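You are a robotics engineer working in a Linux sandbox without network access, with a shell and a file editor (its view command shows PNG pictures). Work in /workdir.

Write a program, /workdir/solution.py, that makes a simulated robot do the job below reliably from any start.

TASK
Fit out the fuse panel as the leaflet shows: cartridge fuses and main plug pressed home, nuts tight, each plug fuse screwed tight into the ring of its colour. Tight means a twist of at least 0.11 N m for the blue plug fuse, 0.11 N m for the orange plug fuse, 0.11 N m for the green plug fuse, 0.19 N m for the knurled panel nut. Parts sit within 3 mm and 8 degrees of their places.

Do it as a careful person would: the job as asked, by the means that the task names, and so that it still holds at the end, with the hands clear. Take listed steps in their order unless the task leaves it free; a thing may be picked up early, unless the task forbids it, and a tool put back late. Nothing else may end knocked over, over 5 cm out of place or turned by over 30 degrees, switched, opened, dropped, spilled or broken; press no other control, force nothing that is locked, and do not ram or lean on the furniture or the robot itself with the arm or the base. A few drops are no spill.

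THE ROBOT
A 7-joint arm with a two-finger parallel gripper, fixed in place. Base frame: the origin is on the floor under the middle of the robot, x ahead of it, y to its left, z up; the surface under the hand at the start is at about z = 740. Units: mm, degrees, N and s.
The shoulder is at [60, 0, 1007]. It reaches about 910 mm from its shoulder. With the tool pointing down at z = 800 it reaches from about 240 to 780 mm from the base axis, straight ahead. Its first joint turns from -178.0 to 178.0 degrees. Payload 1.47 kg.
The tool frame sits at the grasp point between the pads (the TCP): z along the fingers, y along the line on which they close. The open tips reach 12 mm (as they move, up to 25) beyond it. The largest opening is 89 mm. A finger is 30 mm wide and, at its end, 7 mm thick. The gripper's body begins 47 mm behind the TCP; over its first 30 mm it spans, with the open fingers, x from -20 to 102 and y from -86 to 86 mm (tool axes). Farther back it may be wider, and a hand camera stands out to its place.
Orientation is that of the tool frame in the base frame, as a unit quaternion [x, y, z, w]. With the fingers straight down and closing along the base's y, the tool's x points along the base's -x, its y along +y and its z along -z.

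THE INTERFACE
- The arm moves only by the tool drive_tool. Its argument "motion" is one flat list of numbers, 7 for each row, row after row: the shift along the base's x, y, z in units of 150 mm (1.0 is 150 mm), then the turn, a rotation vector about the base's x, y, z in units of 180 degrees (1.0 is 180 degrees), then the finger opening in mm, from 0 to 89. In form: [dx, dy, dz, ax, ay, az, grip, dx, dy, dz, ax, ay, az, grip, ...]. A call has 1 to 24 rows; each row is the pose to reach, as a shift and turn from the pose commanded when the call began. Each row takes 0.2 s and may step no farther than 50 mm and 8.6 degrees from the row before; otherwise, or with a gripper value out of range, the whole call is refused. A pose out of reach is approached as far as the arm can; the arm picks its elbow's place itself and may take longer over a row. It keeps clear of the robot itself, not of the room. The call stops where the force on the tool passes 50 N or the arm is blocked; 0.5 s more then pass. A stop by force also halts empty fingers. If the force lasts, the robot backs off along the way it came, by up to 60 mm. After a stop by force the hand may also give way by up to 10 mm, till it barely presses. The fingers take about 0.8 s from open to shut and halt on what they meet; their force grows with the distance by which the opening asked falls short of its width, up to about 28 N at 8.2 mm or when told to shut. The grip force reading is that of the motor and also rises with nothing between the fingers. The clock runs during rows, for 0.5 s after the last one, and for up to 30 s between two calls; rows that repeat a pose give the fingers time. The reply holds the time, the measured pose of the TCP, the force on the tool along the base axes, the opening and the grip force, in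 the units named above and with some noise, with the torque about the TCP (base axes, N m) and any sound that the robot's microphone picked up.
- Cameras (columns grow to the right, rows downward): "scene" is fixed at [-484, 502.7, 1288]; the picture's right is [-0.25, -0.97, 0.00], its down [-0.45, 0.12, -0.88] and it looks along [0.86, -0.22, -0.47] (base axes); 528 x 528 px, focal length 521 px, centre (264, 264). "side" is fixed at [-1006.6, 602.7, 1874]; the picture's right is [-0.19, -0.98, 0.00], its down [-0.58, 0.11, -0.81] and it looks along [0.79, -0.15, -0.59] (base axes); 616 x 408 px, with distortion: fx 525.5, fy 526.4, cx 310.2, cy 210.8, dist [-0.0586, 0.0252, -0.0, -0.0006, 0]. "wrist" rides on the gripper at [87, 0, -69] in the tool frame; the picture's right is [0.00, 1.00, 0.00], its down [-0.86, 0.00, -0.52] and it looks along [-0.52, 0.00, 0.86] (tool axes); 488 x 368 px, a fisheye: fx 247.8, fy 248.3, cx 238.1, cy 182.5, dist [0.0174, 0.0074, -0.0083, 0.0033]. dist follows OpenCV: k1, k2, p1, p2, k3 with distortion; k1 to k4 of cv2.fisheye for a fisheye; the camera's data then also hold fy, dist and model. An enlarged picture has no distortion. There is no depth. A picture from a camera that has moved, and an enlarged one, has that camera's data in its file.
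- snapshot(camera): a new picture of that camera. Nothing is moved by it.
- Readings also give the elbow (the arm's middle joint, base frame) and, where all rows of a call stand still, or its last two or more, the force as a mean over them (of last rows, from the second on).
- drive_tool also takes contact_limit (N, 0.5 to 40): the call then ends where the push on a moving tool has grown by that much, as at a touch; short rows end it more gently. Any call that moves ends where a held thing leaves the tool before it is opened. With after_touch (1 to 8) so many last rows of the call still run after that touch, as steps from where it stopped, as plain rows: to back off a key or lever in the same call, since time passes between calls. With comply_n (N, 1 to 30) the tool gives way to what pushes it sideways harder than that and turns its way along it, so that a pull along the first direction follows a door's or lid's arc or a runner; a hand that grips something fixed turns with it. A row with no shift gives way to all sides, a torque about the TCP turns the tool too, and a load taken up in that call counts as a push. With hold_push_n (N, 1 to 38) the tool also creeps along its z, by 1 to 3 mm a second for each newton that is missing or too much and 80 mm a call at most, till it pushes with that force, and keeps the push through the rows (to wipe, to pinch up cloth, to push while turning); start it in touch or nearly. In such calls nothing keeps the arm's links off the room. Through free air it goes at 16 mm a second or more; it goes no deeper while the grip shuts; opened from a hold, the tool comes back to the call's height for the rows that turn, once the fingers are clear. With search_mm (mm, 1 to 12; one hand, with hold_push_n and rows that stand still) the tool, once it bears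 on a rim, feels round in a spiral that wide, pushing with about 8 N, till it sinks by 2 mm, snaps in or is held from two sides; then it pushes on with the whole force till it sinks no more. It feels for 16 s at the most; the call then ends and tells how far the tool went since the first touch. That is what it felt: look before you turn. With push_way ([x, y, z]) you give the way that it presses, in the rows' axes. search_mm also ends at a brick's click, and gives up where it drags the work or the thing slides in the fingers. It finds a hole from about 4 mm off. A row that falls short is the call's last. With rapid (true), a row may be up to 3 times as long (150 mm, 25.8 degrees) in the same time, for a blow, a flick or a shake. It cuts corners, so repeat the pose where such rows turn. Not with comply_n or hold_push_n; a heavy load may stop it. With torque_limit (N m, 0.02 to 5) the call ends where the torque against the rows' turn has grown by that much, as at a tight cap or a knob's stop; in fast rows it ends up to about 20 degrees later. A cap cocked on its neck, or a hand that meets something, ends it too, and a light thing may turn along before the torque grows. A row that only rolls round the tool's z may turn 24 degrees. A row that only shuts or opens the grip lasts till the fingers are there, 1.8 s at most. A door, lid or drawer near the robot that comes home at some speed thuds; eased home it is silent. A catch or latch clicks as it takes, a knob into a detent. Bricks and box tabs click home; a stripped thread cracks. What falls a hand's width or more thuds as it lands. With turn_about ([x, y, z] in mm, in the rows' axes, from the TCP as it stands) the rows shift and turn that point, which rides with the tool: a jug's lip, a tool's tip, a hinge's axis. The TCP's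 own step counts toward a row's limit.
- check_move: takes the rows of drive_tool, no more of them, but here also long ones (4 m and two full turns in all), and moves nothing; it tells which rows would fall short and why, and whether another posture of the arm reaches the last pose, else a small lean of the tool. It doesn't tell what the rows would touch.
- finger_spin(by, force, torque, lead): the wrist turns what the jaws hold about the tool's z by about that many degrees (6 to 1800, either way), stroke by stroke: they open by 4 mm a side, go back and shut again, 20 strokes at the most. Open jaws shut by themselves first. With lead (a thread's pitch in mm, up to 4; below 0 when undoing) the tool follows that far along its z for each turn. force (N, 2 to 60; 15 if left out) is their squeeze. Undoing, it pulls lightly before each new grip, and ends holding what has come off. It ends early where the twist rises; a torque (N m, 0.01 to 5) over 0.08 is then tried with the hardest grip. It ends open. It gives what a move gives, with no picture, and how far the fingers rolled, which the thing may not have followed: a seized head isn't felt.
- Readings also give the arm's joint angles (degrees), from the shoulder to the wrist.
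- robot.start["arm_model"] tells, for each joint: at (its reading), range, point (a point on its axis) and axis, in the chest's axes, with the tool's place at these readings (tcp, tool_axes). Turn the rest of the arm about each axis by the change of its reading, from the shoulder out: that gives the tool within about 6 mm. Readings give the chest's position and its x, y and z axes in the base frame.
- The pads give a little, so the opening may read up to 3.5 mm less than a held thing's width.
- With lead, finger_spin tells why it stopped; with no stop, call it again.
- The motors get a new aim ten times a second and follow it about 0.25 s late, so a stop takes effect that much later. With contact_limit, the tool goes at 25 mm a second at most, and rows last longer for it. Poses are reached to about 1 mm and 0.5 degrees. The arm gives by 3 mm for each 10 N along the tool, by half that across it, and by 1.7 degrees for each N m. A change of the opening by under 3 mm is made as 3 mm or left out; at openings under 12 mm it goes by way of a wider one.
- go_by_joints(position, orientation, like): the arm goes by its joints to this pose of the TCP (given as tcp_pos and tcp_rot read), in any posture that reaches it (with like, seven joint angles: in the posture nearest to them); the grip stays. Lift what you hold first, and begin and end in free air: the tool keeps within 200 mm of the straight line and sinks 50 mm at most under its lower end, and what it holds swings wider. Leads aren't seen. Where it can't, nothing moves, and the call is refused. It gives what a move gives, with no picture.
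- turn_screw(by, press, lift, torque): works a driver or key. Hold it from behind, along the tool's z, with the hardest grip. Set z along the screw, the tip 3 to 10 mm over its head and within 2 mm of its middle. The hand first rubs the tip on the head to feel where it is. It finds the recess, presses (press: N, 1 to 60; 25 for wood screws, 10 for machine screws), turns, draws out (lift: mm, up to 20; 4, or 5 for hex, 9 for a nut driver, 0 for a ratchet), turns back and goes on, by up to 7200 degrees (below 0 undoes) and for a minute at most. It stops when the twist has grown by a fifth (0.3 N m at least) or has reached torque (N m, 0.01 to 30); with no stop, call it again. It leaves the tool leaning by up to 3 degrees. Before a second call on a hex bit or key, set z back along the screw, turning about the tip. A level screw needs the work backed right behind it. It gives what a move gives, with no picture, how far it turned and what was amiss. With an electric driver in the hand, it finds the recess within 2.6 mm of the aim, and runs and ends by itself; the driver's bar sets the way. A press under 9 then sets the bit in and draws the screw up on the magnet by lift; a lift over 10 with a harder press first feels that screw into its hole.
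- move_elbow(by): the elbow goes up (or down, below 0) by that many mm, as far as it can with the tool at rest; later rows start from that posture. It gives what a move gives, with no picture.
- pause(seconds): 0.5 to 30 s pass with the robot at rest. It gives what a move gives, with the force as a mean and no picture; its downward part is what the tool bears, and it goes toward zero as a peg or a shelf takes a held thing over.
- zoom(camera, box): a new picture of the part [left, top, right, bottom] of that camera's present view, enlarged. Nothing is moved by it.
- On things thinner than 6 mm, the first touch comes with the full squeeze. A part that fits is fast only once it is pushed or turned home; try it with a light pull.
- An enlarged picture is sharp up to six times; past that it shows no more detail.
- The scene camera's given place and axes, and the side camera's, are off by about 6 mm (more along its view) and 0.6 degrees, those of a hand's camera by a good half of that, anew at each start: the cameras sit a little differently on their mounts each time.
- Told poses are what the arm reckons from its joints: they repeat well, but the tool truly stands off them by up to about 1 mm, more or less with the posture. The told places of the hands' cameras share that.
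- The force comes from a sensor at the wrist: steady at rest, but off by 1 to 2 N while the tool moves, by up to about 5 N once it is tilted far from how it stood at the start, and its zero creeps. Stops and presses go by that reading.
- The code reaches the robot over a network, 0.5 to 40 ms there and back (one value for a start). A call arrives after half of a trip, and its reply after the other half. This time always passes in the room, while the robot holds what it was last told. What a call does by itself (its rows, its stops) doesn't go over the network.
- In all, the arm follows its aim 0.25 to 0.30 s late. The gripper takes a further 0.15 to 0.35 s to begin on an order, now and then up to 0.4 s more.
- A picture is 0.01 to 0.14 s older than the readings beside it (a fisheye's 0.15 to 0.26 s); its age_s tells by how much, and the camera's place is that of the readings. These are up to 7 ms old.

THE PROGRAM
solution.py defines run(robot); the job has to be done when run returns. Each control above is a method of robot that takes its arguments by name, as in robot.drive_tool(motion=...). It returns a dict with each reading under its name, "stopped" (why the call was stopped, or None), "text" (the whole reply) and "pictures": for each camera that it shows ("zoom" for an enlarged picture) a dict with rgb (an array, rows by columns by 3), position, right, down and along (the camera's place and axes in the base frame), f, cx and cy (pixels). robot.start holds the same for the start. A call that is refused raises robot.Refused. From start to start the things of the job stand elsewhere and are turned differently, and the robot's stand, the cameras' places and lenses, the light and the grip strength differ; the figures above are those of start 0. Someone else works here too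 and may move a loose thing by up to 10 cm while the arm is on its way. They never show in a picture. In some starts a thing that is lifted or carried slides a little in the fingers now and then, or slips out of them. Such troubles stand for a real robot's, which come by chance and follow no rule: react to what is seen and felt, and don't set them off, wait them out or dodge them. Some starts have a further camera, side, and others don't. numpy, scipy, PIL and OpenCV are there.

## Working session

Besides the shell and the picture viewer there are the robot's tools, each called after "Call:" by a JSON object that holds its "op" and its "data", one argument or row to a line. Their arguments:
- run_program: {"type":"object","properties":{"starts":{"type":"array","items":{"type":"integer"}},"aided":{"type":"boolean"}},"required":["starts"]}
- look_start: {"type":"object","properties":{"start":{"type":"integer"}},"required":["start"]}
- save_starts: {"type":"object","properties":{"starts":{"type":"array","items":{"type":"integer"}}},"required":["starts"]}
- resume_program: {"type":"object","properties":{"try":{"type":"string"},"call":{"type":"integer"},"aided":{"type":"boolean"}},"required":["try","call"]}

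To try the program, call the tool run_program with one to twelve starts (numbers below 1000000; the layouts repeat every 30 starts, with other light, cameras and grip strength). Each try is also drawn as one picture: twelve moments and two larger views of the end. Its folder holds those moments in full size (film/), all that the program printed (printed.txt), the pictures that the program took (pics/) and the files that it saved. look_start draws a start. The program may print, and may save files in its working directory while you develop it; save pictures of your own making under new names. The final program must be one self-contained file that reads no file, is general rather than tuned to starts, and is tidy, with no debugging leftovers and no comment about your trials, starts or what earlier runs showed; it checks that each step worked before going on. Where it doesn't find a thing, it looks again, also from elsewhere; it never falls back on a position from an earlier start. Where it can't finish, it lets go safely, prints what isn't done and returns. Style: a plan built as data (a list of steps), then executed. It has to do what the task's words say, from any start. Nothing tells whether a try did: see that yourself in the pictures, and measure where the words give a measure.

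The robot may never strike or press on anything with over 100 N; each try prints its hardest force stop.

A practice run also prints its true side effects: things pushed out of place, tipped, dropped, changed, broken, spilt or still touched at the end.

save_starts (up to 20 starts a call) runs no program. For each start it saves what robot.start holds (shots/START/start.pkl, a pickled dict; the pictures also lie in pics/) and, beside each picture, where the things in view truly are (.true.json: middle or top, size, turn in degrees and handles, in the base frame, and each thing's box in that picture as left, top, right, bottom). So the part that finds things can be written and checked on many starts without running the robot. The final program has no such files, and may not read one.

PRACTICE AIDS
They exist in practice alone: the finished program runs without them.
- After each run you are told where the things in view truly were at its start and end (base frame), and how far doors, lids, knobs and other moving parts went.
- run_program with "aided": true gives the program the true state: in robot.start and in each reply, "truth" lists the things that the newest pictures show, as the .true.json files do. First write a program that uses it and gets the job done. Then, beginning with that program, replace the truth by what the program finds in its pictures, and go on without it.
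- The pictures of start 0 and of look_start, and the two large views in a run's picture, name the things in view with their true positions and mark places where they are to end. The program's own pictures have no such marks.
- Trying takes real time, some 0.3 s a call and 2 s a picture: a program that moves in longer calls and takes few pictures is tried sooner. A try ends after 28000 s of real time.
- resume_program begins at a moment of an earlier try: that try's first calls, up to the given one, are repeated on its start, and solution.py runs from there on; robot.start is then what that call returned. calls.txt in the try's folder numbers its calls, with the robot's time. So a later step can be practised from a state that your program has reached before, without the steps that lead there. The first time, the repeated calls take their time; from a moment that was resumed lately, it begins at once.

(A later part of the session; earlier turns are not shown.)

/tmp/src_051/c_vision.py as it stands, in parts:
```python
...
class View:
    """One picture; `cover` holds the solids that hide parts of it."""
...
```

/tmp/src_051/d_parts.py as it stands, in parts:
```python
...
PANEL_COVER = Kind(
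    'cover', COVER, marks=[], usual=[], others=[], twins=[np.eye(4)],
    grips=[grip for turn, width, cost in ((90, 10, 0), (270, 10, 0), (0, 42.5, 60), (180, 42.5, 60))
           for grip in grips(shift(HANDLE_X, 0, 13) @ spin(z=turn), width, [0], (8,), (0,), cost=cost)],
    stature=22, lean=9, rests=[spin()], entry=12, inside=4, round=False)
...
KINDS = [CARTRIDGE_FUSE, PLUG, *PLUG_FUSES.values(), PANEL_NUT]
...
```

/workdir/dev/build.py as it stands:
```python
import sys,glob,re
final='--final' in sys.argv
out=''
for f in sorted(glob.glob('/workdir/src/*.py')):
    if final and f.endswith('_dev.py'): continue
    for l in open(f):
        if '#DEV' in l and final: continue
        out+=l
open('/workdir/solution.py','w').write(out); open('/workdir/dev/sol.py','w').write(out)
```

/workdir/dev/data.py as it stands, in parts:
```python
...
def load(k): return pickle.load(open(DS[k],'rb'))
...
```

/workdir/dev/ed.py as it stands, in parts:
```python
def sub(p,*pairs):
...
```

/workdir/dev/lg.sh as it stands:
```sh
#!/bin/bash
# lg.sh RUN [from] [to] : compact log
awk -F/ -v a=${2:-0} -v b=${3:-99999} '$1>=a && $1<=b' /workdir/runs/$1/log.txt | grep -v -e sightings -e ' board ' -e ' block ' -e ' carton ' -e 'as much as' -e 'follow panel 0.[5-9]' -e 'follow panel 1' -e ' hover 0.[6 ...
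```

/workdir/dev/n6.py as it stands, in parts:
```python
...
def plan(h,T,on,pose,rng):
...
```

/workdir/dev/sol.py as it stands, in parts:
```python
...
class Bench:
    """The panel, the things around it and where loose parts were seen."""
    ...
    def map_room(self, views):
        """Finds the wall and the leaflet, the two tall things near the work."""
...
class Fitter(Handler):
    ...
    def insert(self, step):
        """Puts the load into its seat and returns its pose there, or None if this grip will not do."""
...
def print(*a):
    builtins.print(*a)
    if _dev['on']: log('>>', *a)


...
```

```bash
cd /workdir; sed -n 135,158p src/g_handling.py; sed -n 190,420p src/g_handling.py
```

```text
                break
            if arm.reply['stopped']:
                raise Trouble(f'the arm did not get there ({arm.reply["stopped"]})')
            arm.retrace([start] + rows)
        else:
            raise Trouble('the arm does not reach there')
        if apart(arm.pose, goal) > 4.5:
            log('off aim', arm.pose[:3, 3] - goal[:3, 3])  #DEV
            arm.rest()
            arm.aim = arm.pose
            arm.reach(goal, 10, contact_limit=5)

    def withdraw(self):
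        """Backs the hand away along its fingers and upward; if something is in the way, only the one or the other."""
        arm, before = self.arm, self.arm.pose
        for up, back in ((12, 32), (30, 0), (0, 32)):
            goal = within_reach(shift(z=up) @ before @ shift(z=-back))
            if arm.reach(goal, contact_limit=12) or not arm.reply['stopped']:
                return
            arm.drive(line(arm.aim, before, 8))
        raise Trouble('the hand is caught')

    # ---- looking

    def overhead(self, x, y):
        """The pose in which the camera looks straight down on this place of the panel's frame."""
        tool = self.bench.panel @ spin(z=90) @ DOWN @ spin(y=31)
        return within_reach(self.camera.aimed_at(carry(self.bench.panel, (x, y, 0)), tool, 380))

    def sweep(self):
        """Pictures of the whole work place from above, taken from other spots each time."""
        aside, back = ((0, -80), (-45, -40), (25, -125))[self.surveys % 3]
        self.surveys += 1
        stations = [self.overhead(x + aside, back) for x in (-340, -200, -60, 80, 220)]
        if apart(self.arm.aim, stations[-1]) < apart(self.arm.aim, stations[0]):
            stations.reverse()
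        self.arm.fingers(89)
        views = []
        for station in stations:
            self.travel(station)
            views.append(self.camera.snapshot())
        return views

    def calibrate(self, views):
        bench, camera = self.bench, self.camera
        middle = carry(bench.panel, (-10, 0, 30))
        for turn, lean in ((0, 0), (90, 0), (90, 31), (180, 0)):
            tool = bench.panel @ spin(z=turn) @ DOWN @ spin(y=lean)
            self.travel(within_reach(camera.aimed_at(middle, tool, 240 + lean)), rest=2)
            views = views + [camera.close_up(middle, 130)]
        for _ in range(2):
            bench.panel, fit = calibrate(camera.eye, bench.panel_shape(), bench.panel, views)
        log('calibrated', fit, six(camera.eye.fix), bench.panel[:3, 3], bearing(bench.panel[:3, 0]))  #DEV
        if fit < 0.45:
            raise Trouble('the panel is not seen clearly')
        camera.calibrated = True

    def survey(self):
        """Learns anew where everything is."""
        bench = self.bench
        views = self.sweep()
        if not self.camera.calibrated:
            self.camera.eye.learn_wood(np.vstack([view.picture['rgb'].reshape(-1, 3) for view in views]))
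            bench.search_panel(views, range(-9, 10, 3))
            bench.map_room(views)
            self.calibrate(views)
            bench.map_room(views)
        for view in views:
            view.cover += bench.screens
        if all(kind is not PANEL_COVER for kind, _ in bench.fitted.values()):
            bench.find_cover(views)
        hidden = bench.cover is not None and bench.cover[2, 3] > BENCH + 10
        if not hidden and bench.follow_panel(views) is None:
            bench.search_panel(views, range(-30, 31, 4))
            bench.follow_panel(views)
        bench.map_things(views)
        bench.spot_parts(views)
        bench.map_spots(views)
        keep('survey', views, bench)  #DEV

    def look_at(self, point, radius, unlike=None):
        """A close picture of the point, from another side than the view `unlike`."""
        arm, terrain, around = self.arm, self.bench.terrain(), self.bench.terrain(but=point)
        across = np.cross(outward(point), UP)
        tools = np.array([
            self.camera.aimed_at(point, spin(*across * lean) @ spin(z=yaw) @ DOWN, distance + 0.5 * radius)
            for lean in (0, 15, 30, 42) for yaw in range(0, 360, 20) for distance in (170, 235)])
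        eyes = (tools @ self.camera.mount)[:, :3, 3]
        moves = np.array([stance(tool) for tool in tools]) - arm.stance
        cost = (strain(tools) + np.linalg.norm(moves * (0.05, 0.05, 0.05, 0.2, 0.2, 0.2), axis=1)
                + 60 * ramp(angle(eyes - point, UP), 38, 65) + 0.05 * np.linalg.norm(eyes - point, axis=1))
        if unlike is not None:
            cost += 100 * ramp(angle(eyes - point, unlike.pose[:3, 3] - point), 36, 10)
        for index, eye in enumerate(eyes):
            sight = point + np.outer(range(30, 160, 6), unit(eye - point))
            cost[index] += 60 * (around.above(around.close, np.eye(4), sight)[0] < 4)
        cost[terrain.room(tools, 70, terrain.easy) < 15] = np.inf
        if not np.isfinite(cost.min()):
            raise Trouble('there is no place to look from')
        arm.fingers(70)
        self.travel(tools[np.argmin(cost)], rest=2)
        return self.camera.close_up(point, radius)

    def examine(self, kind, point):
        """The pose of a part of this kind near the point, from two pictures; None if there is none."""
        views, pose = [], None
        for limit, enough in ((24, 0.3), (10, 0.45)):
            views.append(self.look_at(point, kind.radius + limit + 8, *views))
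            known = [] if pose is None else [pose]
            for tried in (kind.usual, kind.usual + kind.others):
                guesses = known + [shift(*point) @ turn for turn in tried]
                pose, quality = measure(kind, kind.shape, guesses, views, limit)
                if quality > 0.75:
                    break
            log('examine', kind.name, quality, report(self, kind, pose))  #DEV
            if quality < enough:
                return None
            point = pose[:3, 3]
        pose = kind.squared(pose, self.bench.panel)
        return shift(z=np.clip(self.bench.panel[2, 3] - carry(pose, kind.points)[:, 2].min(), 0, 1.5)) @ pose

    def examine_cover(self, pose):
        first = self.look_at(pose[:3, 3], 150)
        views = [first, self.look_at(pose[:3, 3], 150, first)]
        pose, fit = measure(PANEL_COVER, COVER, [pose], views, 15, (5, 5, 4, 2, 2, 3))
        log('examine cover', fit, report(self, PANEL_COVER, pose))  #DEV
        return (pose if fit > 0.55 else None), views

    def comb(self, kind, field, terrain):
        """Searches a part of the panel closely, since a part that lies there shows poorly from afar."""
        bench, view, found = self.bench, self.look_at(field[:3, 3], 90), []
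        for point in carry(field, slab((-27, 27), (-45, 0, 45), (0,))):
            place = shift(*terrain.rest_point(point, kind))
            pose, quality = measure(kind, kind.shape, [place @ turn for turn in kind.usual + kind.others], [view], 36)
            log('  combed', quality, report(self, kind, pose))  #DEV
            if quality > 0.45 and not bench.is_fitted(pose[:3, 3]):
                found.append((quality, pose[:3, 3]))
        return [point for _, point in sorted(found, key=lambda entry: -entry[0])]

    def likely_places(self, kind):
        """Where to look for a part: first near where it was lost, then wherever else it may be."""
        bench, terrain = self.bench, self.bench.terrain()
        sightings = sorted((seen for seen in bench.sightings if seen.kind is kind), key=lambda seen: -seen.contrast)
        for close in (True, False):
            chosen = [seen for seen in sightings if near(seen.point, bench.lost, 80) == close][:3]
            yield from (terrain.rest_point(seen.point, kind) for seen in chosen
                        if seen.contrast > 0.4 * chosen[0].contrast)
            for field in (bench.panel @ shift(x, 0, COVER_TOP) for x in (-110, 0, 110)):
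                if near(field[:3, 3], bench.lost, 80) == close:
                    yield from (point for point in self.comb(kind, field, terrain) if not near(point, bench.barren, 4))

    def locate(self, kind):
        """The pose of a loose part of this kind."""
        bench = self.bench
        if kind is PANEL_COVER:
            bench.cover = None if bench.cover is None else self.examine_cover(bench.cover)[0]
            if bench.cover is None:
                raise Trouble('the cover is not to be seen')
            return bench.cover
        for point in self.likely_places(kind):
            try:
                pose = self.examine(kind, point)
            except Trouble:
                if self.arm.reply['stopped']:
                    raise
                pose = None
            bench.sightings = [seen for seen in bench.sightings
                               if seen.kind is not kind or not near(seen.point, [point], 5)]
            if pose is not None and not bench.is_fitted(pose[:3, 3]):
                bench.sightings.append(Sighting(kind, pose[:3, 3], 2.0))
                return pose
            bench.barren.append(point)
        raise Trouble(f'the {kind.name} is not where it was seen')

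    # ---- taking hold

    def seat_costs(self, kind, holds, widths, seat, terrain):
        """For each way of holding (the tool in the part's frame) and each twin: the tool at the seat, and its cost."""
        tools = seat @ np.array(kind.twins)[None] @ np.array(holds)[:, None]
        seated = posture(tools)
        cost = strain(shift(z=kind.entry + 3) @ tools) + (0.1 * seated.roll if len(kind.twins) > 2 else 0)
        cost[seated.lean > kind.lean] = np.inf
        return tools, rate(shift(z=kind.inside) @ tools, widths, self.RELEASE, terrain, cost)

    def prospects(self, kind, seat, terrain):
        """What it costs to take a part, by each of its grips, to its seat (first row) and to each of its rests."""
        rows = [self.seat_costs(kind, kind.holds, kind.widths, seat, terrain)[1].min(axis=1)]
        for rank, rest in enumerate(kind.rests):
            tools = shift(z=self.DROP) @ kind.resting(rest)[None] @ kind.holds[:, None]
            lean = angle(tools[..., :3, 2], -UP)
            cost = np.where(lean < MOST_LEAN - 1, 150 + 150 * rank + 0.5 * lean, np.inf)
            rows.append(rate(tools, kind.widths, self.RELEASE, BARE_FLOOR, cost).min(axis=1))
        return np.array(rows)

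    def choose_grip(self, kind, pose, onward, terrain):
        """The best grip on a part, given what each grip will cost from there on: its cost, tool, width and gap."""
        widths, tools = kind.widths, pose @ np.array(kind.twins)[None] @ kind.holds[:, None]
        cost = ((onward + [grip.cost for grip in kind.grips])[:, None] + 90 * np.abs(tools[..., 2, 1])
                + (strain(tools) + strain(tools @ shift(z=-self.STANDOFF))) / 2
                + 0.03 * np.abs(posture(tools).roll - self.arm.stance[5]))
        for tool in self.bad_grips:
            if apart(tool, pose) < 45:
                cost += 70 * ramp(np.sum(tools[..., :3, :3] * tool[:3, :3], axis=(-2, -1)), 2.2, 3)
        gaps, penalties = (16, 8, 6, 5), (0, 16, 60, 120)
        cost = np.array([rate(tools, widths, gap, terrain, cost + penalty) for gap, penalty in zip(gaps, penalties)])
        checked = set()
        while (best := cheapest(cost)) not in checked:
            checked.add(best)
            gap, grip, twin = best
            cost[best] += terrain.grazing(tools[grip, twin], widths[grip] + gaps[gap])
        gap, grip, twin = best
        return cost.min(), tools[grip, twin], widths[grip], gaps[gap]

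    def push_options(self, kind, pose, start, touches, onward, terrain):
        """Pushes of a part along the x of `start`, each a little longer than the last: (cost, push)."""
        tools, openings = touches.tools, touches.openings
        repeats = sum(apart(start, past) < 8 and past[:3, 0] @ start[:3, 0] > 0.7 for past in self.past_pushes)
        worst = self.POOR_GRIP * (1 if kind is CARTRIDGE_FUSE else 2)
        cost, ratings = touches.costs + 300 * repeats, [worst]
        lowest = min(0, terrain.above(terrain.bare, pose, touches.core)[0]) - 1
        for way in touches.ways:
            step = start[:3, 0] * way * touches.gearing
            passing, place = shift(*step) @ start @ tools, shift(*start[:3, 0] * way) @ pose
            awkward = strain(passing) + strain(shift(z=30) @ passing)
            for opening in set(openings):
                tight = terrain.room(passing, opening, terrain.tight) < 0.8
                caught = terrain.room(passing, opening, terrain.bare) < 0.8
                cost = cost + (openings == opening) * np.where(caught | np.isinf(awkward), 1e6, 8 * tight)
            blocked = terrain.above(terrain.bare, place, touches.core)[0] < lowest
            if cost.min() > 1e6 or (blocked and way > 8):
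                return
            if way >= 8:
                grip = np.inf if blocked else self.choose_grip(kind, place, onward, terrain)[0]
                ratings.append(min(grip, worst))
                best = np.argmin(cost + awkward / 2)
                yield (np.mean(ratings[-2:]) + 100 * blocked + cost[best] / 2,
                       Push(start, start @ tools[best], openings[best], touches.presses[best], step, place[:3, 3]))

    def pushes_in_case(self, pose, onward, terrain):
        """The pushes of a cartridge in the case, rated by how near they take it to a place with room round it."""
        panel = self.bench.panel
        ends = carry(inverse(panel) @ pose, ((0, 0, -25), (0, 0, 25)))
        along_wall = 40 < abs(ends[:, 1].mean()) < 60 and np.ptp(ends[:, 0]) > 40
        goal = carry(panel, (CLEARING, ends[:, 1].mean(), 0) if along_wall else (CLIPS[0][0], 0, 0))
        axis = pose[:3, 2] if not along_wall else panel[:3, 0] * np.sign(panel[:3, 0] @ pose[:3, 2])
        for turn, along in ((0, -25), (180, 25), (90, 0), (270, 0)):
            start = shift(*carry(pose, (0, 0, along))) @ spin(z=bearing(axis) + turn)
            touches = cartridge_touches(sideways=along == 0)
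            for cost, push in self.push_options(CARTRIDGE_FUSE, pose, start, touches, onward, terrain):
                yield cost + 6 * np.hypot(*(push.end - goal)[:2]), push

    def pushes_in_open(self, kind, pose, onward, terrain):
        """The pushes of a part to all sides, best toward the middle of the bench; none if it is sunk in a holder."""
        foot = shift(*pose[:2, 3], carry(pose, kind.points)[:, 2].min())
        if terrain.above(terrain.bare, foot, np.zeros((1, 3)))[0] < -4:
```

```bash
cd /workdir; sed -n 420,614p src/g_handling.py; python3 - <<'E'
import pickle
for n in ('k051','k056'):
    try:
        d=pickle.load(open(f'runs/052_start126/{n}_survey.pkl','rb')); print(n,d['panel'][:3,3],list(d['fitted']), d['fix'], d['wood'])
    except Exception as e: print(e)
E
```

```text
        if terrain.above(terrain.bare, foot, np.zeros((1, 3)))[0] < -4:
            return
        middle = self.hub()[:3, 3]
        for turn in range(0, 360, 15):
            start = frame(pose[:3, 3], self.bench.panel[:3, :3]) @ spin(z=turn)
            touches = plain_touches(kind, inverse(start) @ pose)
            for cost, push in self.push_options(kind, pose, start, touches, onward, terrain):
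                yield cost + 0.3 * np.linalg.norm(push.step) + 0.4 * np.hypot(*(push.end - middle)[:2]), push

    def choose_push(self, kind, pose, grip_cost, onward, terrain):
        """The best push for a part that cannot well be gripped as it lies; else None."""
        options = []
        if kind is CARTRIDGE_FUSE and within_outline(pose[:3, 3], self.bench.panel):
            if grip_cost > self.POOR_GRIP:
                options = self.pushes_in_case(pose, onward, terrain)
        elif kind is not PANEL_COVER:
            if np.isinf(grip_cost) or sum(apart(tool, pose) < 45 for tool in self.bad_grips) > 2:
                options = self.pushes_in_open(kind, pose, onward, terrain)
        return min(options, key=lambda option: option[0], default=(0, None))[1]

    def draw_out(self, push):
        arm, tool = self.arm, push.tool
        log('draw out', push.opening, push.presses, self.bench.panel[:3, :3].T @ push.step, self.bench.panel[:3, :3].T @ tool[:3, 2], self.bench.panel[:3, :3].T @ tool[:3, 0], carry(inverse(tool), push.start[:3, 3]))  #DEV
        self.past_pushes.append(push.start)
        self.bad_grips.clear()
        arm.fingers(push.opening)
        self.travel(within_reach(shift(z=45) @ tool), rest=0)
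        arm.reach(shift(z=8) @ tool, 6, contact_limit=4)
        unloaded = arm.force
        arm.reach(shift(z=-3 * push.presses) @ tool, 1.5, contact_limit=3)
        log('  touched', carry(inverse(tool), arm.pose[:3, 3]))  #DEV
        if (arm.pose - tool)[2, 3] < 3.5:
            set_on = shift(z=-2) @ arm.bear(1, unloaded) if push.presses else tool
            arm.reach(shift(*push.step) @ set_on, 3, contact_limit=9)
            log('  drawn', carry(inverse(shift(*push.step) @ tool), arm.pose[:3, 3]), arm.force - unloaded)  #DEV
        arm.reach(shift(z=25) @ arm.pose, 10)
        self.bench.lost.append(push.end)

    def confirm(self, kind, pose):
        """The part's pose as it shows just before the grip."""
        views = [self.camera.close_up(pose[:3, 3], kind.radius + 14)]
        again, quality = measure(kind, kind.shape, [pose], views, 10, (3, 3, 0.25, 1, 1, 3))
        log('hover', quality, again[:3, 3] - pose[:3, 3])  #DEV
        if quality < 0.45:  # some of it may be hidden from here; then the rest of its outline has to do
            spread, reaches = (1, 1, 0.25, 1, 1, 1), (1.2, 0.7, 0.5)
            again, quality = refine(kind.shape, pose, views, spread, reaches, kind is not PANEL_COVER)
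            log('outline', quality, again[:3, 3] - pose[:3, 3])  #DEV
        if quality < 0.35 or apart(again, pose) > 5:
            raise Trouble(f'the {kind.name} is no longer where it was')
        return frame(again[:3, 3], pose[:3, :3]) if kind.round else again

    def close_on(self, tool, width):
        """Moves the open fingers in to this pose, feeling for anything in the way, and shuts them."""
        arm = self.arm
        if arm.reach(tool @ shift(z=-22), 12, contact_limit=5) and arm.reach(tool @ shift(z=-7), 3, contact_limit=4):
            arm.reach(tool, 1.5, contact_limit=4)
        if apart(arm.pose, tool) > 2.5:
            raise Trouble('the fingers met something')
        self.shut_on(width)

    def shut_on(self, width):
        self.arm.fingers(0)
        if not self.arm.spans(width):
            raise Trouble('the fingers did not close on the part')

    def pick(self, kind, pose, seat):
        arm, terrain = self.arm, self.bench.terrain(but=pose[:3, 3])
        prospects = self.prospects(kind, seat, terrain)
        cost, tool, width, gap = self.choose_grip(kind, pose, prospects.min(axis=0), terrain)
        log('grip', 'cost', cost, 'width', width, 'gap', gap, 'pitch', angle((inverse(pose) @ tool)[:3, 2], -UP), 'posture', np.array(posture(tool)).round())  #DEV
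        push = self.choose_push(kind, pose, cost, prospects.min(axis=0), terrain)
        if push:
            self.draw_out(push)
        if push or np.isinf(cost):
            raise Trouble(f'the {kind.name} cannot be gripped where it lies')
        self.bad_grips.append(tool)
        arm.fingers(width + gap)
        self.travel(tool @ shift(z=-self.STANDOFF), rest=2)
        again = self.confirm(kind, pose)
        self.close_on(again @ inverse(pose) @ tool, width)
        held = inverse(arm.pose) @ again
        anchor = carry(inverse(tool) @ pose, (0, 0, 0))
        self.load = Load(kind, shift(y=anchor[1] - held[1, 3]) @ held, width, again, prospects)
        self.bench.forget(pose[:3, 3])
        if kind is PANEL_COVER:
            self.bench.cover = None
            self.bench.sightings = [seen for seen in self.bench.sightings if not within_outline(seen.point, pose)]
        if not arm.reach(within_reach(shift(z=36) @ arm.pose), 12, contact_limit=9) or not arm.spans(width):
            raise Trouble(f'the {kind.name} did not come up well')
        self.bad_grips.pop()

    def check_load(self):
        """Sees how the load sits in the fingers."""
        arm, load = self.arm, self.load
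        if not arm.holding:
            raise Trouble(f'the {load.kind.name} has slipped out')
        if not arm.spans(load.width):  # it has slid so far that the fingers are on a narrower piece of it
            load.held, load.width = shift(z=12) @ load.held, arm.width
        kind, expected = load.kind, arm.pose @ load.held
        view = self.camera.close_up(expected[:3, 3], kind.radius + 12)
        pivot, level = arm.pose @ shift(z=18), spin(z=bearing(arm.pose[:3, 1]) - 90)
        steady, loose = (0.8, 0.7, 3, 1.5, 4, 2), (2, 1, 5, 3, 15, 4)
        found = [refine(kind.shape, expected, [view], steady, stacked=kind is not PANEL_COVER, axes=level)]
        for pitches, spread in (([0], steady), (range(-40, 41, 10), loose)):
            guesses = [pivot @ spin(y=pitch) @ inverse(pivot) @ expected for pitch in sorted(pitches, key=abs)]
            pose, quality = measure(kind, kind.shape, guesses, [view], 10, spread, level)
            log('in hand', kind.name, quality, found[0][1], six(inverse(pivot) @ (kind.nearest(expected, pose)) @ inverse(expected) @ pivot), 'held', (inverse(arm.pose) @ pose)[:3, 3], report(self, kind, pose))  #DEV
            found.append((pose, quality))
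            if quality > 0.6 and apart(pose, expected) < 2:
                break
        pose, quality = max(found, key=lambda entry: entry[1] - 0.025 * min(apart(entry[0], expected), 6))
        if quality < 0.25:
            raise Trouble(f'the {kind.name} is not seen in the hand')
        load.held = inverse(arm.pose) @ kind.nearest(expected, pose)

    # ---- letting go

    def let_go(self):
        self.load = None
        if self.arm.opening == 0:
            self.arm.fingers(self.arm.width + self.RELEASE)
        self.withdraw()

    def bare_spots(self, terrain):
        """Places on the bench with room for the load, near where it came from and well within reach."""
        origin, panel = self.load.origin, self.bench.panel
        if self.load.kind is PANEL_COVER:
            level = shift(*origin[:2, 3], panel[2, 3]) @ spin(z=bearing(origin[:3, 0]))
            return np.array([level if origin[2, 3] < BENCH + 10 else panel @ shift(y=-175)])
        spots, wood = map(np.array, zip(*self.bench.spots))
        taken = terrain.above(terrain.easy, spots, lathe((0, 0), (15, 0), (30, 0), (45, 0), sides=12)) < -1
        way, stretch = (np.linalg.norm(spots[:, :3, 3] - at, axis=1) for at in (origin[:3, 3], SHOULDER))
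        spots = spots[np.argsort(way + 5 * np.maximum(0, stretch - 630) + 600 * (1 - wood) + 1e4 * taken)[:40:3]]
        return np.array([spot @ spin(z=heading) for spot in spots for heading in range(0, 360, 30)])

    def next_grip_cost(self, rank, places, terrain):
        """How hard it would be to get further with the load, once it lies at these places in this rest."""
        kind = self.load.kind
        useful = np.isfinite(self.load.prospects[:rank + 1]).any(axis=0)
        tools, widths = kind.resting(kind.rests[rank])[None] @ kind.holds[useful, None], kind.widths[useful]
        lean = angle(tools[..., :3, 2], -UP) + 200 * np.abs(tools[..., 2, 1])
        ease = rate(tools, widths, 8, BARE_FLOOR, np.where(lean < MOST_LEAN, lean / 5, np.inf))
        grip, twin = np.unravel_index(np.argsort(ease, axis=None)[:8], ease.shape)
        tools = places[None] @ tools[grip, twin, None]
        cost = strain(tools) + strain(tools @ shift(z=-self.STANDOFF)) + ease[grip, twin, None]
        return rate(tools, widths[grip], 8, terrain, cost).min(axis=0, initial=150)

    def resting_place(self):
        """The tool's pose that sets the load down where it can best be taken up again."""
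        load, terrain = self.load, self.bench.terrain()
        places = self.bare_spots(terrain)
        for rank, rest in enumerate(load.kind.rests):
            tools = places[:, None] @ load.kind.resting(rest)[None] @ inverse(load.held)
            cost = (strain(shift(z=25) @ tools) + 0.05 * np.abs(posture(tools).roll - self.arm.stance[5])
                    + 0.03 * np.linalg.norm(tools[..., :3, 3] - self.arm.pose[:3, 3], axis=-1))
            if np.isfinite(cost).any():
                cost += self.next_grip_cost(rank, places, terrain)[:, None]
                cost = rate(shift(z=self.DROP) @ tools, [load.width] * len(tools), self.RELEASE, terrain, cost)
            if np.isfinite(cost).any():
                log('rest', six(rest)[3:].round(), cost.min())  #DEV
                return tools[cheapest(cost)]
        raise Trouble(f'there is no place to set the {load.kind.name} down')

    def set_down(self):
        arm, load = self.arm, self.load
        self.travel(shift(z=28) @ self.resting_place(), rest=2)
        self.check_load()
        tool = self.resting_place()
        self.travel(shift(z=22) @ tool, rest=0)
        arm.reach(shift(z=5) @ tool, 6, contact_limit=4)
        arm.reach(shift(z=-4) @ tool, 1.3, contact_limit=3)
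        pose = arm.pose @ load.held
        log('set down', report(self, load.kind, pose))  #DEV
        self.let_go()
        if load.kind is PANEL_COVER:
            self.bench.cover = pose
        else:
            self.bench.sightings.append(Sighting(load.kind, pose[:3, 3], 2.0))

    def free_hand(self):
        """Ends with an empty hand, clear of the work, whatever it was doing."""
        arm = self.arm
        arm.rest()
        if self.load and arm.holding:
            try:
                arm.reach(within_reach(shift(z=25) @ arm.pose), 10, contact_limit=9)
                self.set_down()
                return
            except Trouble as trouble:
                print(f'  while setting it down: {trouble}')
                if arm.holding:
                    arm.reach(shift(z=-150) @ arm.pose, 3, contact_limit=3)
        if self.load:
            self.bench.lost.append((arm.pose @ self.load.held)[:3, 3])
        self.let_go()
k051 [532.3079444  279.24525848 739.61225503] ['cartridge fuse 1', 'cartridge fuse 2', 'cover', 'nut 1'] [[ 9.99975732e-01  8.54354190e-04  6.91411923e-03 -1.97237341e+00]
 [-8.56397245e-04  9.99999591e-01  2.92534959e-04 -4.46496403e+00]
 [-6.91386647e-03 -2.98449092e-04  9.99976054e-01 -2.40123224e+00]
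 [ 0.00000000e+00  0.00000000e+00  0.00000000e+00  1.00000000e+00]] [4.4998097 4.204693  3.7841897]
k056 [532.42417158 279.31180131 739.61225503] ['cartridge fuse 1', 'cartridge fuse 2', 'cover', 'nut 1'] [[ 9.99975732e-01  8.54354190e-04  6.91411923e-03 -1.97237341e+00]
 [-8.56397245e-04  9.99999591e-01  2.92534959e-04 -4.46496403e+00]
 [-6.91386647e-03 -2.98449092e-04  9.99976054e-01 -2.40123224e+00]
 [ 0.00000000e+00  0.00000000e+00  0.00000000e+00  1.00000000e+00]] [4.4998097 4.204693  3.7841897]
```

```bash
cd /workdir; grep -n "^KINDS" -A2 src/d_parts.py; grep -n "^class View" -A14 src/c_vision.py; grep -n "^class Camera" -A30 src/*.py | head -60
cat > /tmp/e1.py <<'E'
import sys; sys.path.insert(0,'/workdir/dev')
from ed import sub
sub('z', """    if 'board' in plan:""", """    if 'state' in plan:
        def state_begin():
            d = pickle.load(open(plan['state'], 'rb')); kinds = {k.name: k for k in list(KINDS) + [PANEL_COVER]}
            fitter.bench = Bench(d['panel']); fitter.bench.fitted = {t: (kinds[n], p) for t, (n, p) in d['fitted'].items()}
            eye = fitter.camera.eye; eye.fix, eye.wood = d['fix'], d['wood']; fitter.camera.calibrated = True
            fitter.bench.map_room([View(p, eye) for p, _ in d['views']])
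        fitter.begin = state_begin
    if 'board' in plan:""")
E
python3 /tmp/e1.py; echo '{"*":{"only":["nut 2"],"state":"/workdir/runs/052_start126/k051_survey.pkl","attempts":6}}' > dev/drops.json; python3 dev/build.py
```

```text
157:KINDS = [CARTRIDGE_FUSE, PLUG, *PLUG_FUSES.values(), PANEL_NUT]
158-
159-
61:class View:
62-    """One picture; `cover` holds the solids that hide parts of it."""
63-
64-    def __init__(self, picture, eye, cover=()):
65-        self.picture, self.eye, self.cover = picture, eye, list(cover)
66-        self.size = picture['rgb'].shape[:2]
67-        self.focal = np.array([picture['f'], picture.get('fy', picture['f'])])
68-        self.centre = np.array([picture['cx'], picture['cy']]) - 0.5
69-        self.fisheye = picture.get('model') == 'fisheye'
70-        axes = np.array([picture['right'], picture['down'], picture['along']]).T
71-        self.told = frame(picture['position'], Rotation.from_matrix(axes).as_matrix())
72-        self.smooth = cv2.GaussianBlur(picture['rgb'].astype(np.float32), (0, 0), 0.8)
73-        self.maps = {}
74-
75-    @property
src/e_motion.py:227:class Camera:
src/e_motion.py-228-    """The camera on the hand."""
src/e_motion.py-229-
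src/e_motion.py-230-    def __init__(self, arm):
src/e_motion.py-231-        self.arm = arm
src/e_motion.py-232-        picture = arm.reply['pictures']['wrist']
src/e_motion.py-233-        self.eye, self.calibrated = Eye(picture), False
src/e_motion.py-234-        self.first = self.view(picture)
src/e_motion.py-235-        self.mount = inverse(arm.pose) @ self.first.told
src/e_motion.py-236-
src/e_motion.py-237-    def view(self, picture):
src/e_motion.py-238-        hand = [carry(self.arm.pose, solid) for solid in finger_solids(self.arm.width) + [PALM]]
src/e_motion.py-239-        return View(picture, self.eye, hand)
src/e_motion.py-240-
src/e_motion.py-241-    def snapshot(self):
src/e_motion.py-242-        return self.view(self.arm.call('snapshot', camera='wrist')['pictures']['wrist'])
src/e_motion.py-243-
src/e_motion.py-244-    def close_up(self, point, radius):
src/e_motion.py-245-        """A picture of what lies within this radius of the point."""
src/e_motion.py-246-        local = carry(inverse(self.arm.pose @ self.mount), point)
src/e_motion.py-247-        half = max(30.0, self.first.focal[0] * radius / np.linalg.norm(local))
src/e_motion.py-248-        if half > 170:
src/e_motion.py-249-            return self.snapshot()
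src/e_motion.py-250-        size = np.array(self.first.size[::-1])
src/e_motion.py-251-        middle = np.clip(self.first.project(carry(self.first.told, local), told=True), half, size - half)
src/e_motion.py-252-        box = [int(round(edge)) for edge in (*middle - half, *middle + half)]
src/e_motion.py-253-        return self.view(self.arm.call('zoom', camera='wrist', box=box)['pictures']['zoom'])
src/e_motion.py-254-
src/e_motion.py-255-    def aimed_at(self, point, tool, distance):
src/e_motion.py-256-        """The tool's pose, turned as given, in which the camera looks at the point from this far."""
src/e_motion.py-257-        camera = tool[:3, :3] @ self.mount[:3]
```

Call:
{"op": "resume_program", "data": {
  "try": "052_start126",
  "call": 311
}}

```text
start 126: the program ran to its end; ended at 861 s after 218 calls; force stops 0; side effects: none; picture: runs/054_start126/film.png
truly, at the start (base frame, mm): panel cover middle [419.0, 154.0, 751.0], turned 129.0 degrees; cartridge fuse middle [284.0, 383.0, 761.0], turned -45.0 degrees; cartridge fuse middle [317.0, 416.0, 761.0], turned -45.0 degrees; knurled panel nut middle [229.0, 453.0, 747.0], turned 155.0 degrees; knurled panel nut middle [436.0, 553.0, 747.0], turned 28.0 degrees; blue plug fuse middle [632.0, -97.0, 758.0], turned -2.0 degrees; orange plug fuse middle [763.0, -5.0, 758.0], turned -81.0 degrees; green plug fuse middle [705.0, 163.0, 758.0], turned 40.0 degrees; blue plug fuse middle [529.0, -47.0, 758.0], turned 145.0 degrees; main plug middle [464.0, 508.0, 758.0], turned 71.0 degrees; drilled fuse block middle [658.0, 49.0, 751.0], turned -45.0 degrees
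truly, at the end (base frame, mm): panel cover middle [534.0, 280.0, 785.0], turned -45.0 degrees; knurled panel nut middle [437.0, 376.0, 784.0], turned 172.0 degrees; knurled panel nut middle [630.0, 182.0, 784.0], turned 69.0 degrees; blue plug fuse middle [632.0, -97.0, 758.0], turned -2.0 degrees; orange plug fuse middle [763.0, -5.0, 758.0], turned -81.0 degrees; green plug fuse middle [705.0, 163.0, 758.0], turned 40.0 degrees; blue plug fuse middle [529.0, -47.0, 758.0], turned 145.0 degrees; main plug middle [464.0, 508.0, 758.0], turned 71.0 degrees; fuse panel middle [534.0, 279.0, 763.0], turned -45.0 degrees; fuse parts board middle [304.0, 403.0, 752.0], turned -45.0 degrees; drilled fuse block middle [658.0, 49.0, 751.0], turned -45.0 degrees; fuse panel leaflet middle [721.0, 437.0, 873.0], turned -33.0 degrees
truly, parts that move: green mailer right inner wall turns from 90 (shut) to 0 (open) degrees: -0 at the start, -0 to -0 on the way, -0 at the end; green mailer right wall top turns from 90 (shut) to 0 (open) degrees: -0 at the start, -0 to -0 on the way, -0 at the end; green mailer right outer wall turns from 90 (shut) to 0 (open) degrees: -0 at the start, -0 to -0 on the way, -0 at the end; green mailer right front ear turns from 90 (shut) to 0 (open) degrees: -0 at the start, -0 to -0 on the way, -0 at the end; green mailer right back ear turns from 90 (shut) to 0 (open) degrees: 0 at the start, 0 to 0 on the way, 0 at the end; green mailer right lid wing turns from 90 (shut) to 0 (open) degrees: 0 at the start, 0 to 0 on the way, 0 at the end; green mailer front wall turns from 90 (shut) to 0 (open) degrees: 0 at the start, 0 to 0 on the way, 0 at the end
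nut 2: the fingers met something
done: nut 2
```

```bash
cd /workdir; bash dev/lg.sh 054_start126 0 900 190
```

```text
499 drops [] /workdir/runs/054_start126
499 ===== nut 2 0
523 examine nut 0.91 at [-427.2 -102.8 4.2] tilt 1.9
526 way up 1.16
526 examine nut 0.75 at [-426.7 -103. 7.1] tilt 179.5
526 grip cost 575.38 width 23.70 gap 16 pitch 140.00 posture [503. 47. -99. 40. 39.]
540 rest [104. 0. 0.] 22.31
544 in hand nut 0.82 0.82 [-0.35 -0.08 0.12 -0.77 -1.99 -0.64] held [-10.44 0.09 21.89] at [-370.1 -130.9 41.8] tilt 102.0
544 rest [104. 0. 0.] 14.95
548 set down at [-370.4 -129.1 17.2] tilt 103.9
555 examine nut 0.66 at [-371.3 -127.8 9.9] tilt 90.2
560 examine nut 0.68 at [-372.1 -126.6 12.2] tilt 90.0
560 grip cost 337.24 width 23.70 gap 16 pitch 90.00 posture [389. 32. -1. 0. -0.]
576 rest [90. 0. 0.] 59.42
581 in hand nut 0.66 0.66 [-0.7 -0. 0.87 -0. 0.89 -0.46] held [2.04 -0.02 19.69] at [-369.6 -129.8 39.6] tilt 90.9
581 rest [90. 0. 0.] 53.43
585 set down at [-349.8 -129.7 11.8] tilt 89.8
592 examine nut 0.75 at [-349.6 -128.5 10.6] tilt 89.3
596 examine nut 0.77 at [-349.8 -129.2 11.6] tilt 90.8
596 grip cost 231.94 width 23.70 gap 16 pitch 50.00 posture [504. 64. 63. 40. 32.]
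603 hover 0.49 [-1.02 -0.13 -0.73]
608 >> nut 2: the fingers met something
608 ===== nut 2 1
637 way up 0.83
637 inspect 0.10 at [138.2 -2.5 42.9] tilt 6.4
642 examine nut 0.72 at [-349.6 -129.6 10.9] tilt 89.5
646 examine nut 0.73 at [-349.9 -129.9 11.5] tilt 90.8
646 grip cost 232.50 width 23.70 gap 16 pitch 40.00 posture [535. 73. -113. 50. 40.]
664 rest [0. 0. 0.] 18.04
670 in hand nut 0.00 0.69 [-0.66 -0.09 -0.03 0.26 5.38 -0.22] held [-1.24 -0.11 25.1] at [-330.1 -130.7 35.9] tilt 4.8
670 in hand nut 0.00 0.69 [0.69 8.95 -1.05 0.54 4.88 -0.46] held [0.05 8.89 24.08] at [-323.2 -124.7 35.8] tilt 4.3
670 rest [90. 0. 0.] 67.97
678 set down at [-310.8 -169.9 20.] tilt 89.4
686 examine nut 0.95 at [-328.8 -186.5 4.9] tilt 0.8
691 way up 0.87
691 examine nut 0.92 at [-329.3 -188. 8.] tilt 0.6
691 grip cost -10.69 width 23.70 gap 16 pitch 0.00 posture [318. 26. -46. 0. -0.]
710 in hand nut 0.76 0.76 [0. 0.28 -0.58 0.87 -1.69 0.] held [0.39 0.22 21.35] at [137.2 -0.4 78.1] tilt 1.6
714 felt [0. 0.] height 7.22 side [0.17 0.32] [-0.03 -0.38] [-0.3 0.5 -0.7]
717 pulled 0.00 [5.4 2. -7.2]
726 stroke 241.46 left 6.00 z 811.30 off [1.21 -0.75] [-1.8 -2.8 -0.3] twist 0.02 23.90 28.00 None
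825 ! ['STOP
825 stroke 59.98 left 0.82 z 806.80 off [0.31 -0.55] [-0.9 0.3 -1.1] twist -0.12 23.90 27.90 STOP
   tw 0.16 0.13 0.17 0.18 0.14 0.07 0.06 0.16 0.19 0.28 0.24 0.32
855 way up 0.86
855 inspect 0.89 at [137.5 0.3 44.5] tilt 1.2
855 sits 0.59 0.94 1.06
```

View /workdir/runs/054_start126/film.png

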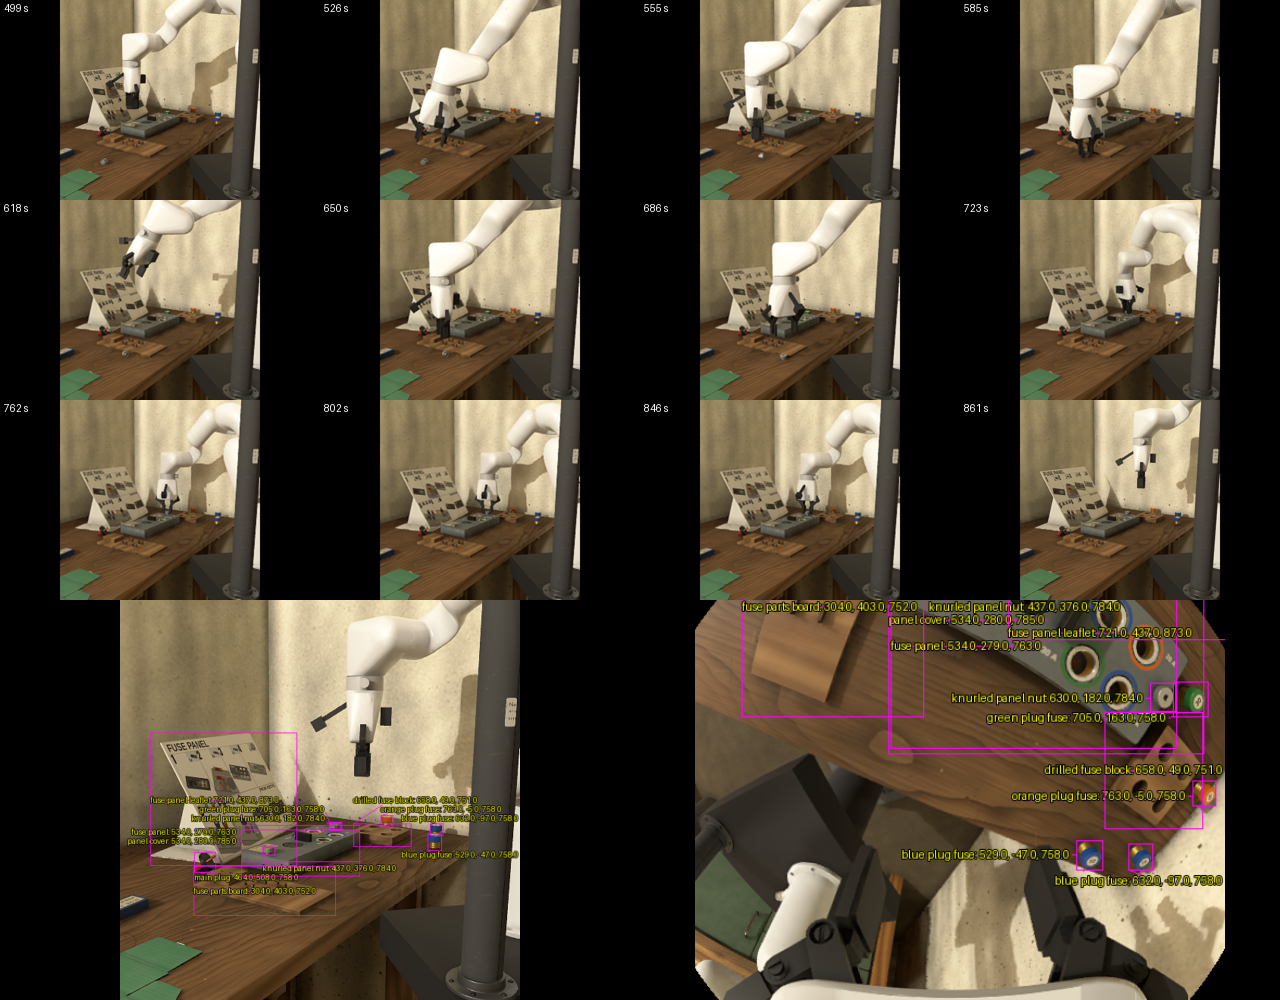

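```bash
cd /workdir; grep -n "^def measure" -B32 -A48 src/d_parts.py src/c_vision.py | cut -d- -f3- | cut -c1-170; ls runs/054_start126 | grep -E "^d.*_(670|664|646)"
```

```text
d023_646_nut.jpg
d024_646_nut.jpg
d026_670_nut.jpg
d027_670_nut.jpg
```

```bash
cd /workdir; grep -n "def measure" src/*.py; sed -n 158,203p src/d_parts.py; python3 dev/tile.py 2 500 runs/054_start126/d026_670_nut.jpg runs/054_start126/d027_670_nut.jpg
```

```text
src/g_handling.py:36:def measure(kind, shape, guesses, views, limit, spread=(5, 5, 5, 12, 12, 12), axes=None):


class Touches(NamedTuple):
    """Ways to move a part along x with a fingertip."""
    tools: np.ndarray
    openings: np.ndarray
    costs: np.ndarray
    presses: np.ndarray  # whether the tip bears down as it goes
    core: np.ndarray  # the points of the part that need free way
    ways: range  # how far the part may be moved
    gearing: int  # by how many times the tip has to go farther than the part


@cache
def cartridge_touches(sideways):
    """Lengthwise, the tip hooks over the rear end, the steeper and farther the surer, or at a pinch rubs on the top.

    Sideways, it lies flat on the middle and rolls the cartridge.
    """
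    hooks = [(0, reach) for reach in ((10, 18, 25) if sideways else (-3, -15, -27))]
    hooks += [] if sideways else itertools.product((16, 25, 35, 45), (3, 5, 8, 12))
    made = []
    for (slope, reach), roll, yaw, side in itertools.product(hooks, (-10, 0, 10), (0, 180), (-1, 0, 1)):
        opening = STRADDLE * abs(side)
        touch = spin(x=roll) @ shift(z=7) @ spin(y=-slope) @ shift(15 - reach, side * (opening / 2 + 3.5))
        cost = abs(roll) + (2000 / slope + 150 / reach if slope else 100.0 if sideways else 300.0)
        made.append((touch @ spin(z=yaw) @ DOWN @ shift(z=-tip_reach(opening)), opening, cost, True))
    core = lathe(*[(5, along) for along in np.linspace(-23.5, 23.5, 13)], sides=8)
    return Touches(*map(np.array, zip(*made)), core, range(0, 17 if sideways else 101, 4), 1 + sideways)


def plain_touches(kind, pose):
    """The shut fingertips shove a part at this pose from behind, or at a pinch rub on its top."""
    points = carry(pose, kind.points)
    (rear, _, bottom), top = points.min(axis=0), points[:, 2].max()
    crown = points[points[:, 2] > top - 1].mean(axis=0)
    made = []
    for lean, heading, yaw in itertools.product((0, 22, 44), range(0, 360, 45), range(0, 360, 90)):
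        tool = spin(z=heading) @ spin(y=lean) @ spin(z=yaw - heading) @ DOWN
        pads = carry(tool, hand_cloud(0)[0])
        heights = pads[:, 2] - pads[:, 2].min()
        tip, front = pads[heights < 1].mean(axis=0), pads[heights < top - bottom, 0].max()
        broadside = yaw % 180 > 0
        made += [(shift(rear - 4 - front, -tip[1], bottom + 4 - tip[2]) @ tool, 0, lean - 20 * broadside, False),
                 (shift(*crown - tip) @ tool, 0, 250.0 + 2 * lean + 60 * broadside, True)]
    return Touches(*map(np.array, zip(*made)), 0.6 * kind.cloud, range(0, 97, 12), 1)
```

View /workdir/pics/t.png

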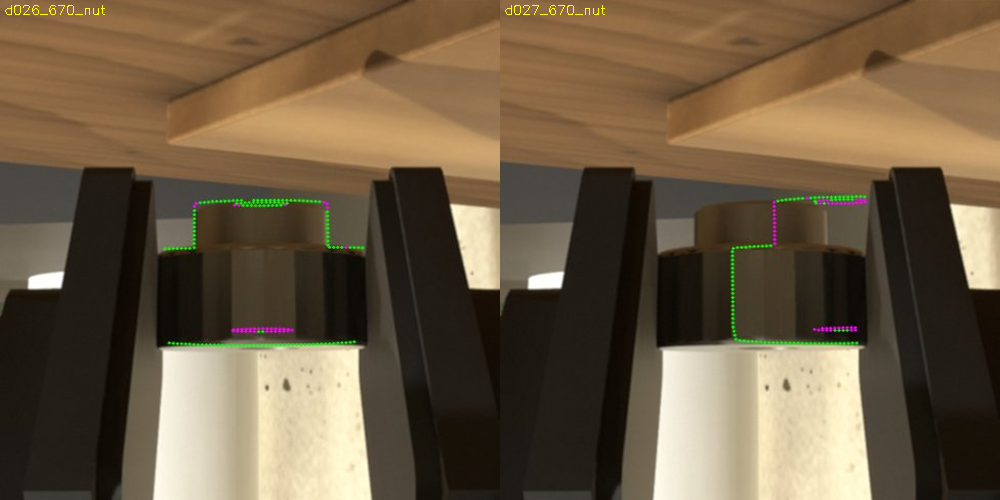

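```bash
cd /workdir; echo '{}' > dev/drops.json; rm -rf /tmp/src_055; cp -r src /tmp/src_055; python3 dev/build.py --final; wc solution.py; awk 'length>120' solution.py | head; grep -nE "DEV|log\(|pickle|open\(|json|_dev|keep\(|draw\(|report\(|trace\(" solution.py | head; python3 -m pyflakes solution.py 2>&1 | head; sed -n 1,30p solution.py
```

```text
  2254  13407 110681 solution.py
309:    return np.log(np.asarray(rgb, np.float32) + 6)
415:        return np.exp(np.mean(np.log(np.clip(contrasts, 0.02, 1)), axis=0))
427:        contrast = np.exp(np.mean(np.log(np.clip(contrasts, 0.005, 1)), axis=0))
1005:    def retrace(self, poses):
1470:            arm.retrace([start] + rows)
1478:    def withdraw(self):
1742:    def pushes_in_open(self, kind, pose, onward, terrain):
1762:                options = self.pushes_in_open(kind, pose, onward, terrain)
1859:        self.withdraw()
2067:        self.withdraw()
python3.13: No module named pyflakes
"""Fit out the fuse panel: cartridge fuses, cover, nuts, plug fuses, main plug.

Lengths are in mm and angles in degrees. A pose is a 4 x 4 matrix in the base frame.
"""
import itertools
from contextlib import suppress
from dataclasses import dataclass, replace
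from functools import cache, cached_property
from typing import NamedTuple, Optional, Union

import cv2
import numpy as np
from scipy.ndimage import map_coordinates
from scipy.spatial.transform import Rotation
from scipy.stats import siegelslopes

BENCH = 740.0
UP = np.array([0.0, 0.0, 1.0])


class Trouble(Exception):
    """An attempt did not work out."""


MISHAPS = (Trouble, ValueError, cv2.error)  # a picture that shows nothing of use can also upset the arithmetic


# ---------------------------------------------------------------- geometry

def frame(at=(0, 0, 0), axes=None):
```

```bash
cd /workdir; python3 - <<'E'
import ast,re,collections
src=open('solution.py').read(); t=ast.parse(src)
words=collections.Counter(re.findall(r'[A-Za-z_][A-Za-z_0-9]*',src))
for n in ast.walk(t):
    if isinstance(n,(ast.FunctionDef,ast.ClassDef)) and words[n.name]<2: print('unused def',n.name)
    if isinstance(n,(ast.Import,ast.ImportFrom)):
        for a in n.names:
            nm=(a.asname or a.name).split('.')[0]
            if words[nm]<2: print('unused import',nm)
for n in t.body:
    if isinstance(n,ast.Assign):
        for x in ast.walk(n.targets[0]):
            if isinstance(x,ast.Name) and words[x.id]<2: print('unused const',x.id)
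# unused locals / undefined names
import builtins, symtable
glob={x for n in t.body for x in ([n.name] if isinstance(n,(ast.FunctionDef,ast.ClassDef)) else [y.id for y in ast.walk(n) if isinstance(y,ast.Name) and isinstance(y.ctx,ast.Store)] if isinstance(n,(ast.Assign,)) else [(a.asname or a.name).split('.')[0] for a in n.names] if isinstance(n,(ast.Import,ast.ImportFrom)) else [])}
def walk(s):
    for sym in s.get_symbols():
        if sym.is_global() and sym.is_referenced() and sym.get_name() not in glob and not hasattr(builtins,sym.get_name()): print('undefined',s.get_name(),sym.get_name())
    for c in s.get_children(): walk(c)
walk(symtable.symtable(src,'s','exec'))
for f in ast.walk(t):
    if isinstance(f,ast.FunctionDef):
        st={x.id for x in ast.walk(f) if isinstance(x,ast.Name) and isinstance(x.ctx,ast.Store)}|{a.arg for a in f.args.args}
        ld={x.id for x in ast.walk(f) if isinstance(x,ast.Name) and isinstance(x.ctx,ast.Load)}
        u=st-ld-{'_','self'}
        if u: print('unused local',f.name,u)
E
grep -n "#" solution.py | grep -v -- "-----" | cut -c1-170
```

```text
25:MISHAPS = (Trouble, ValueError, cv2.error)  # a picture that shows nothing of use can also upset the arithmetic
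101:# A shape is a list of convex pieces (look, corner points), painted in this order.
142:CLEARING = -62  # where a cartridge that lies along a side wall has room for a finger at either end
272:# A look rates each pixel from 0 to 1 by its log colour, taken relative to the bench's wood:
273:# u is red over green, v is blue over green, l is brightness.
657:        colours = np.mean(shares) + 1.5 * max(0, fit - 0.5)  # a good outline makes up for colours lost in glare
698:    marks: list  # sets of (look, radius) by which it shows from afar
699:    usual: list  # attitudes to try first
701:    twins: list  # turns that leave it as it was
703:    stature: float  # how high it stands on the bench
704:    lean: float  # how far the tool may lean as it puts the part in
705:    rests: list  # attitudes in which it stays put when set down, the best first
706:    entry: float  # how far above its seat it first meets the panel
707:    inside: float  # how far above its seat it is sure to have found its way in
708:    push: float = 0.0  # the force that it takes to get there
770:STRADDLE = 36  # an opening with which one finger is inside the case and the other outside
824:    presses: np.ndarray  # whether the tip bears down as it goes
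825:    core: np.ndarray  # the points of the part that need free way
826:    ways: range  # how far the part may be moved
827:    gearing: int  # by how many times the tip has to go farther than the part
870:GIVE = np.array([0.22, 0.22, 0.55])  # mm for each newton
879:    stretch: np.ndarray  # how far the wrist is from the shoulder
880:    bend: np.ndarray  # the last joint but one; near zero, a sideways lean spins the wrist round
881:    roll: np.ndarray  # the last joint
883:    sideways: np.ndarray  # the part of the lean that is across the arm, to its left
1178:LEVEL = (4, 4, 0.01, 0.01, 0.01, 4)  # the spread of something that lies flat
1204:        self.cover = None  # its pose, while it lies neither in the hand nor on its seat
1205:        self.fitted = {}  # by step: (kind, pose in the panel's frame)
1206:        self.things = {}  # by name: (shape, pose)
1208:        self.lost = []  # where a part has left the hand during the present step
1209:        self.spots = []  # (pose, how much of the bench's own wood shows round it)
1358:    end: np.ndarray  # where it should leave the part
1397:    RELEASE = 7.0  # by how much the fingers open to let go
1399:    DROP = 6.0  # how high over the bench a part may be let go
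1400:    POOR_GRIP = 560.0  # from this cost on, a cartridge had better be pushed to another place first
1408:    # ---- getting about
1434:        # Between two leaning poses with a nearly straight wrist, the wrist may turn over unless it is bent on the way.
1488:    # ---- looking
1665:    # ---- taking hold
1784:        if quality < 0.45:  # some of it may be hidden from here; then the rest of its outline has to do
1835:        if not arm.spans(load.width):  # it has slid so far that the fingers are on a narrower piece of it
1853:    # ---- letting go
1944:    lift: float  # how far the open fingers must rise to swing clear of the part's neighbours
1950:    kind: Optional[Kind]  # None for the plug fuse of the ring's colour
1951:    seat: np.ndarray  # the part's final pose in the panel's frame
1959:    STROKE_END = 168.0  # the last joint's angle at the end of a stroke
1960:    HOME = 2.5  # how far above its seat a fitted part may be measured
2027:            if (arm.force - unloaded)[2] < -4:  # it holds against the lift, so it has caught after all
2106:        # Where the pads slip over the corners of the head before that, the peaks tell.
```

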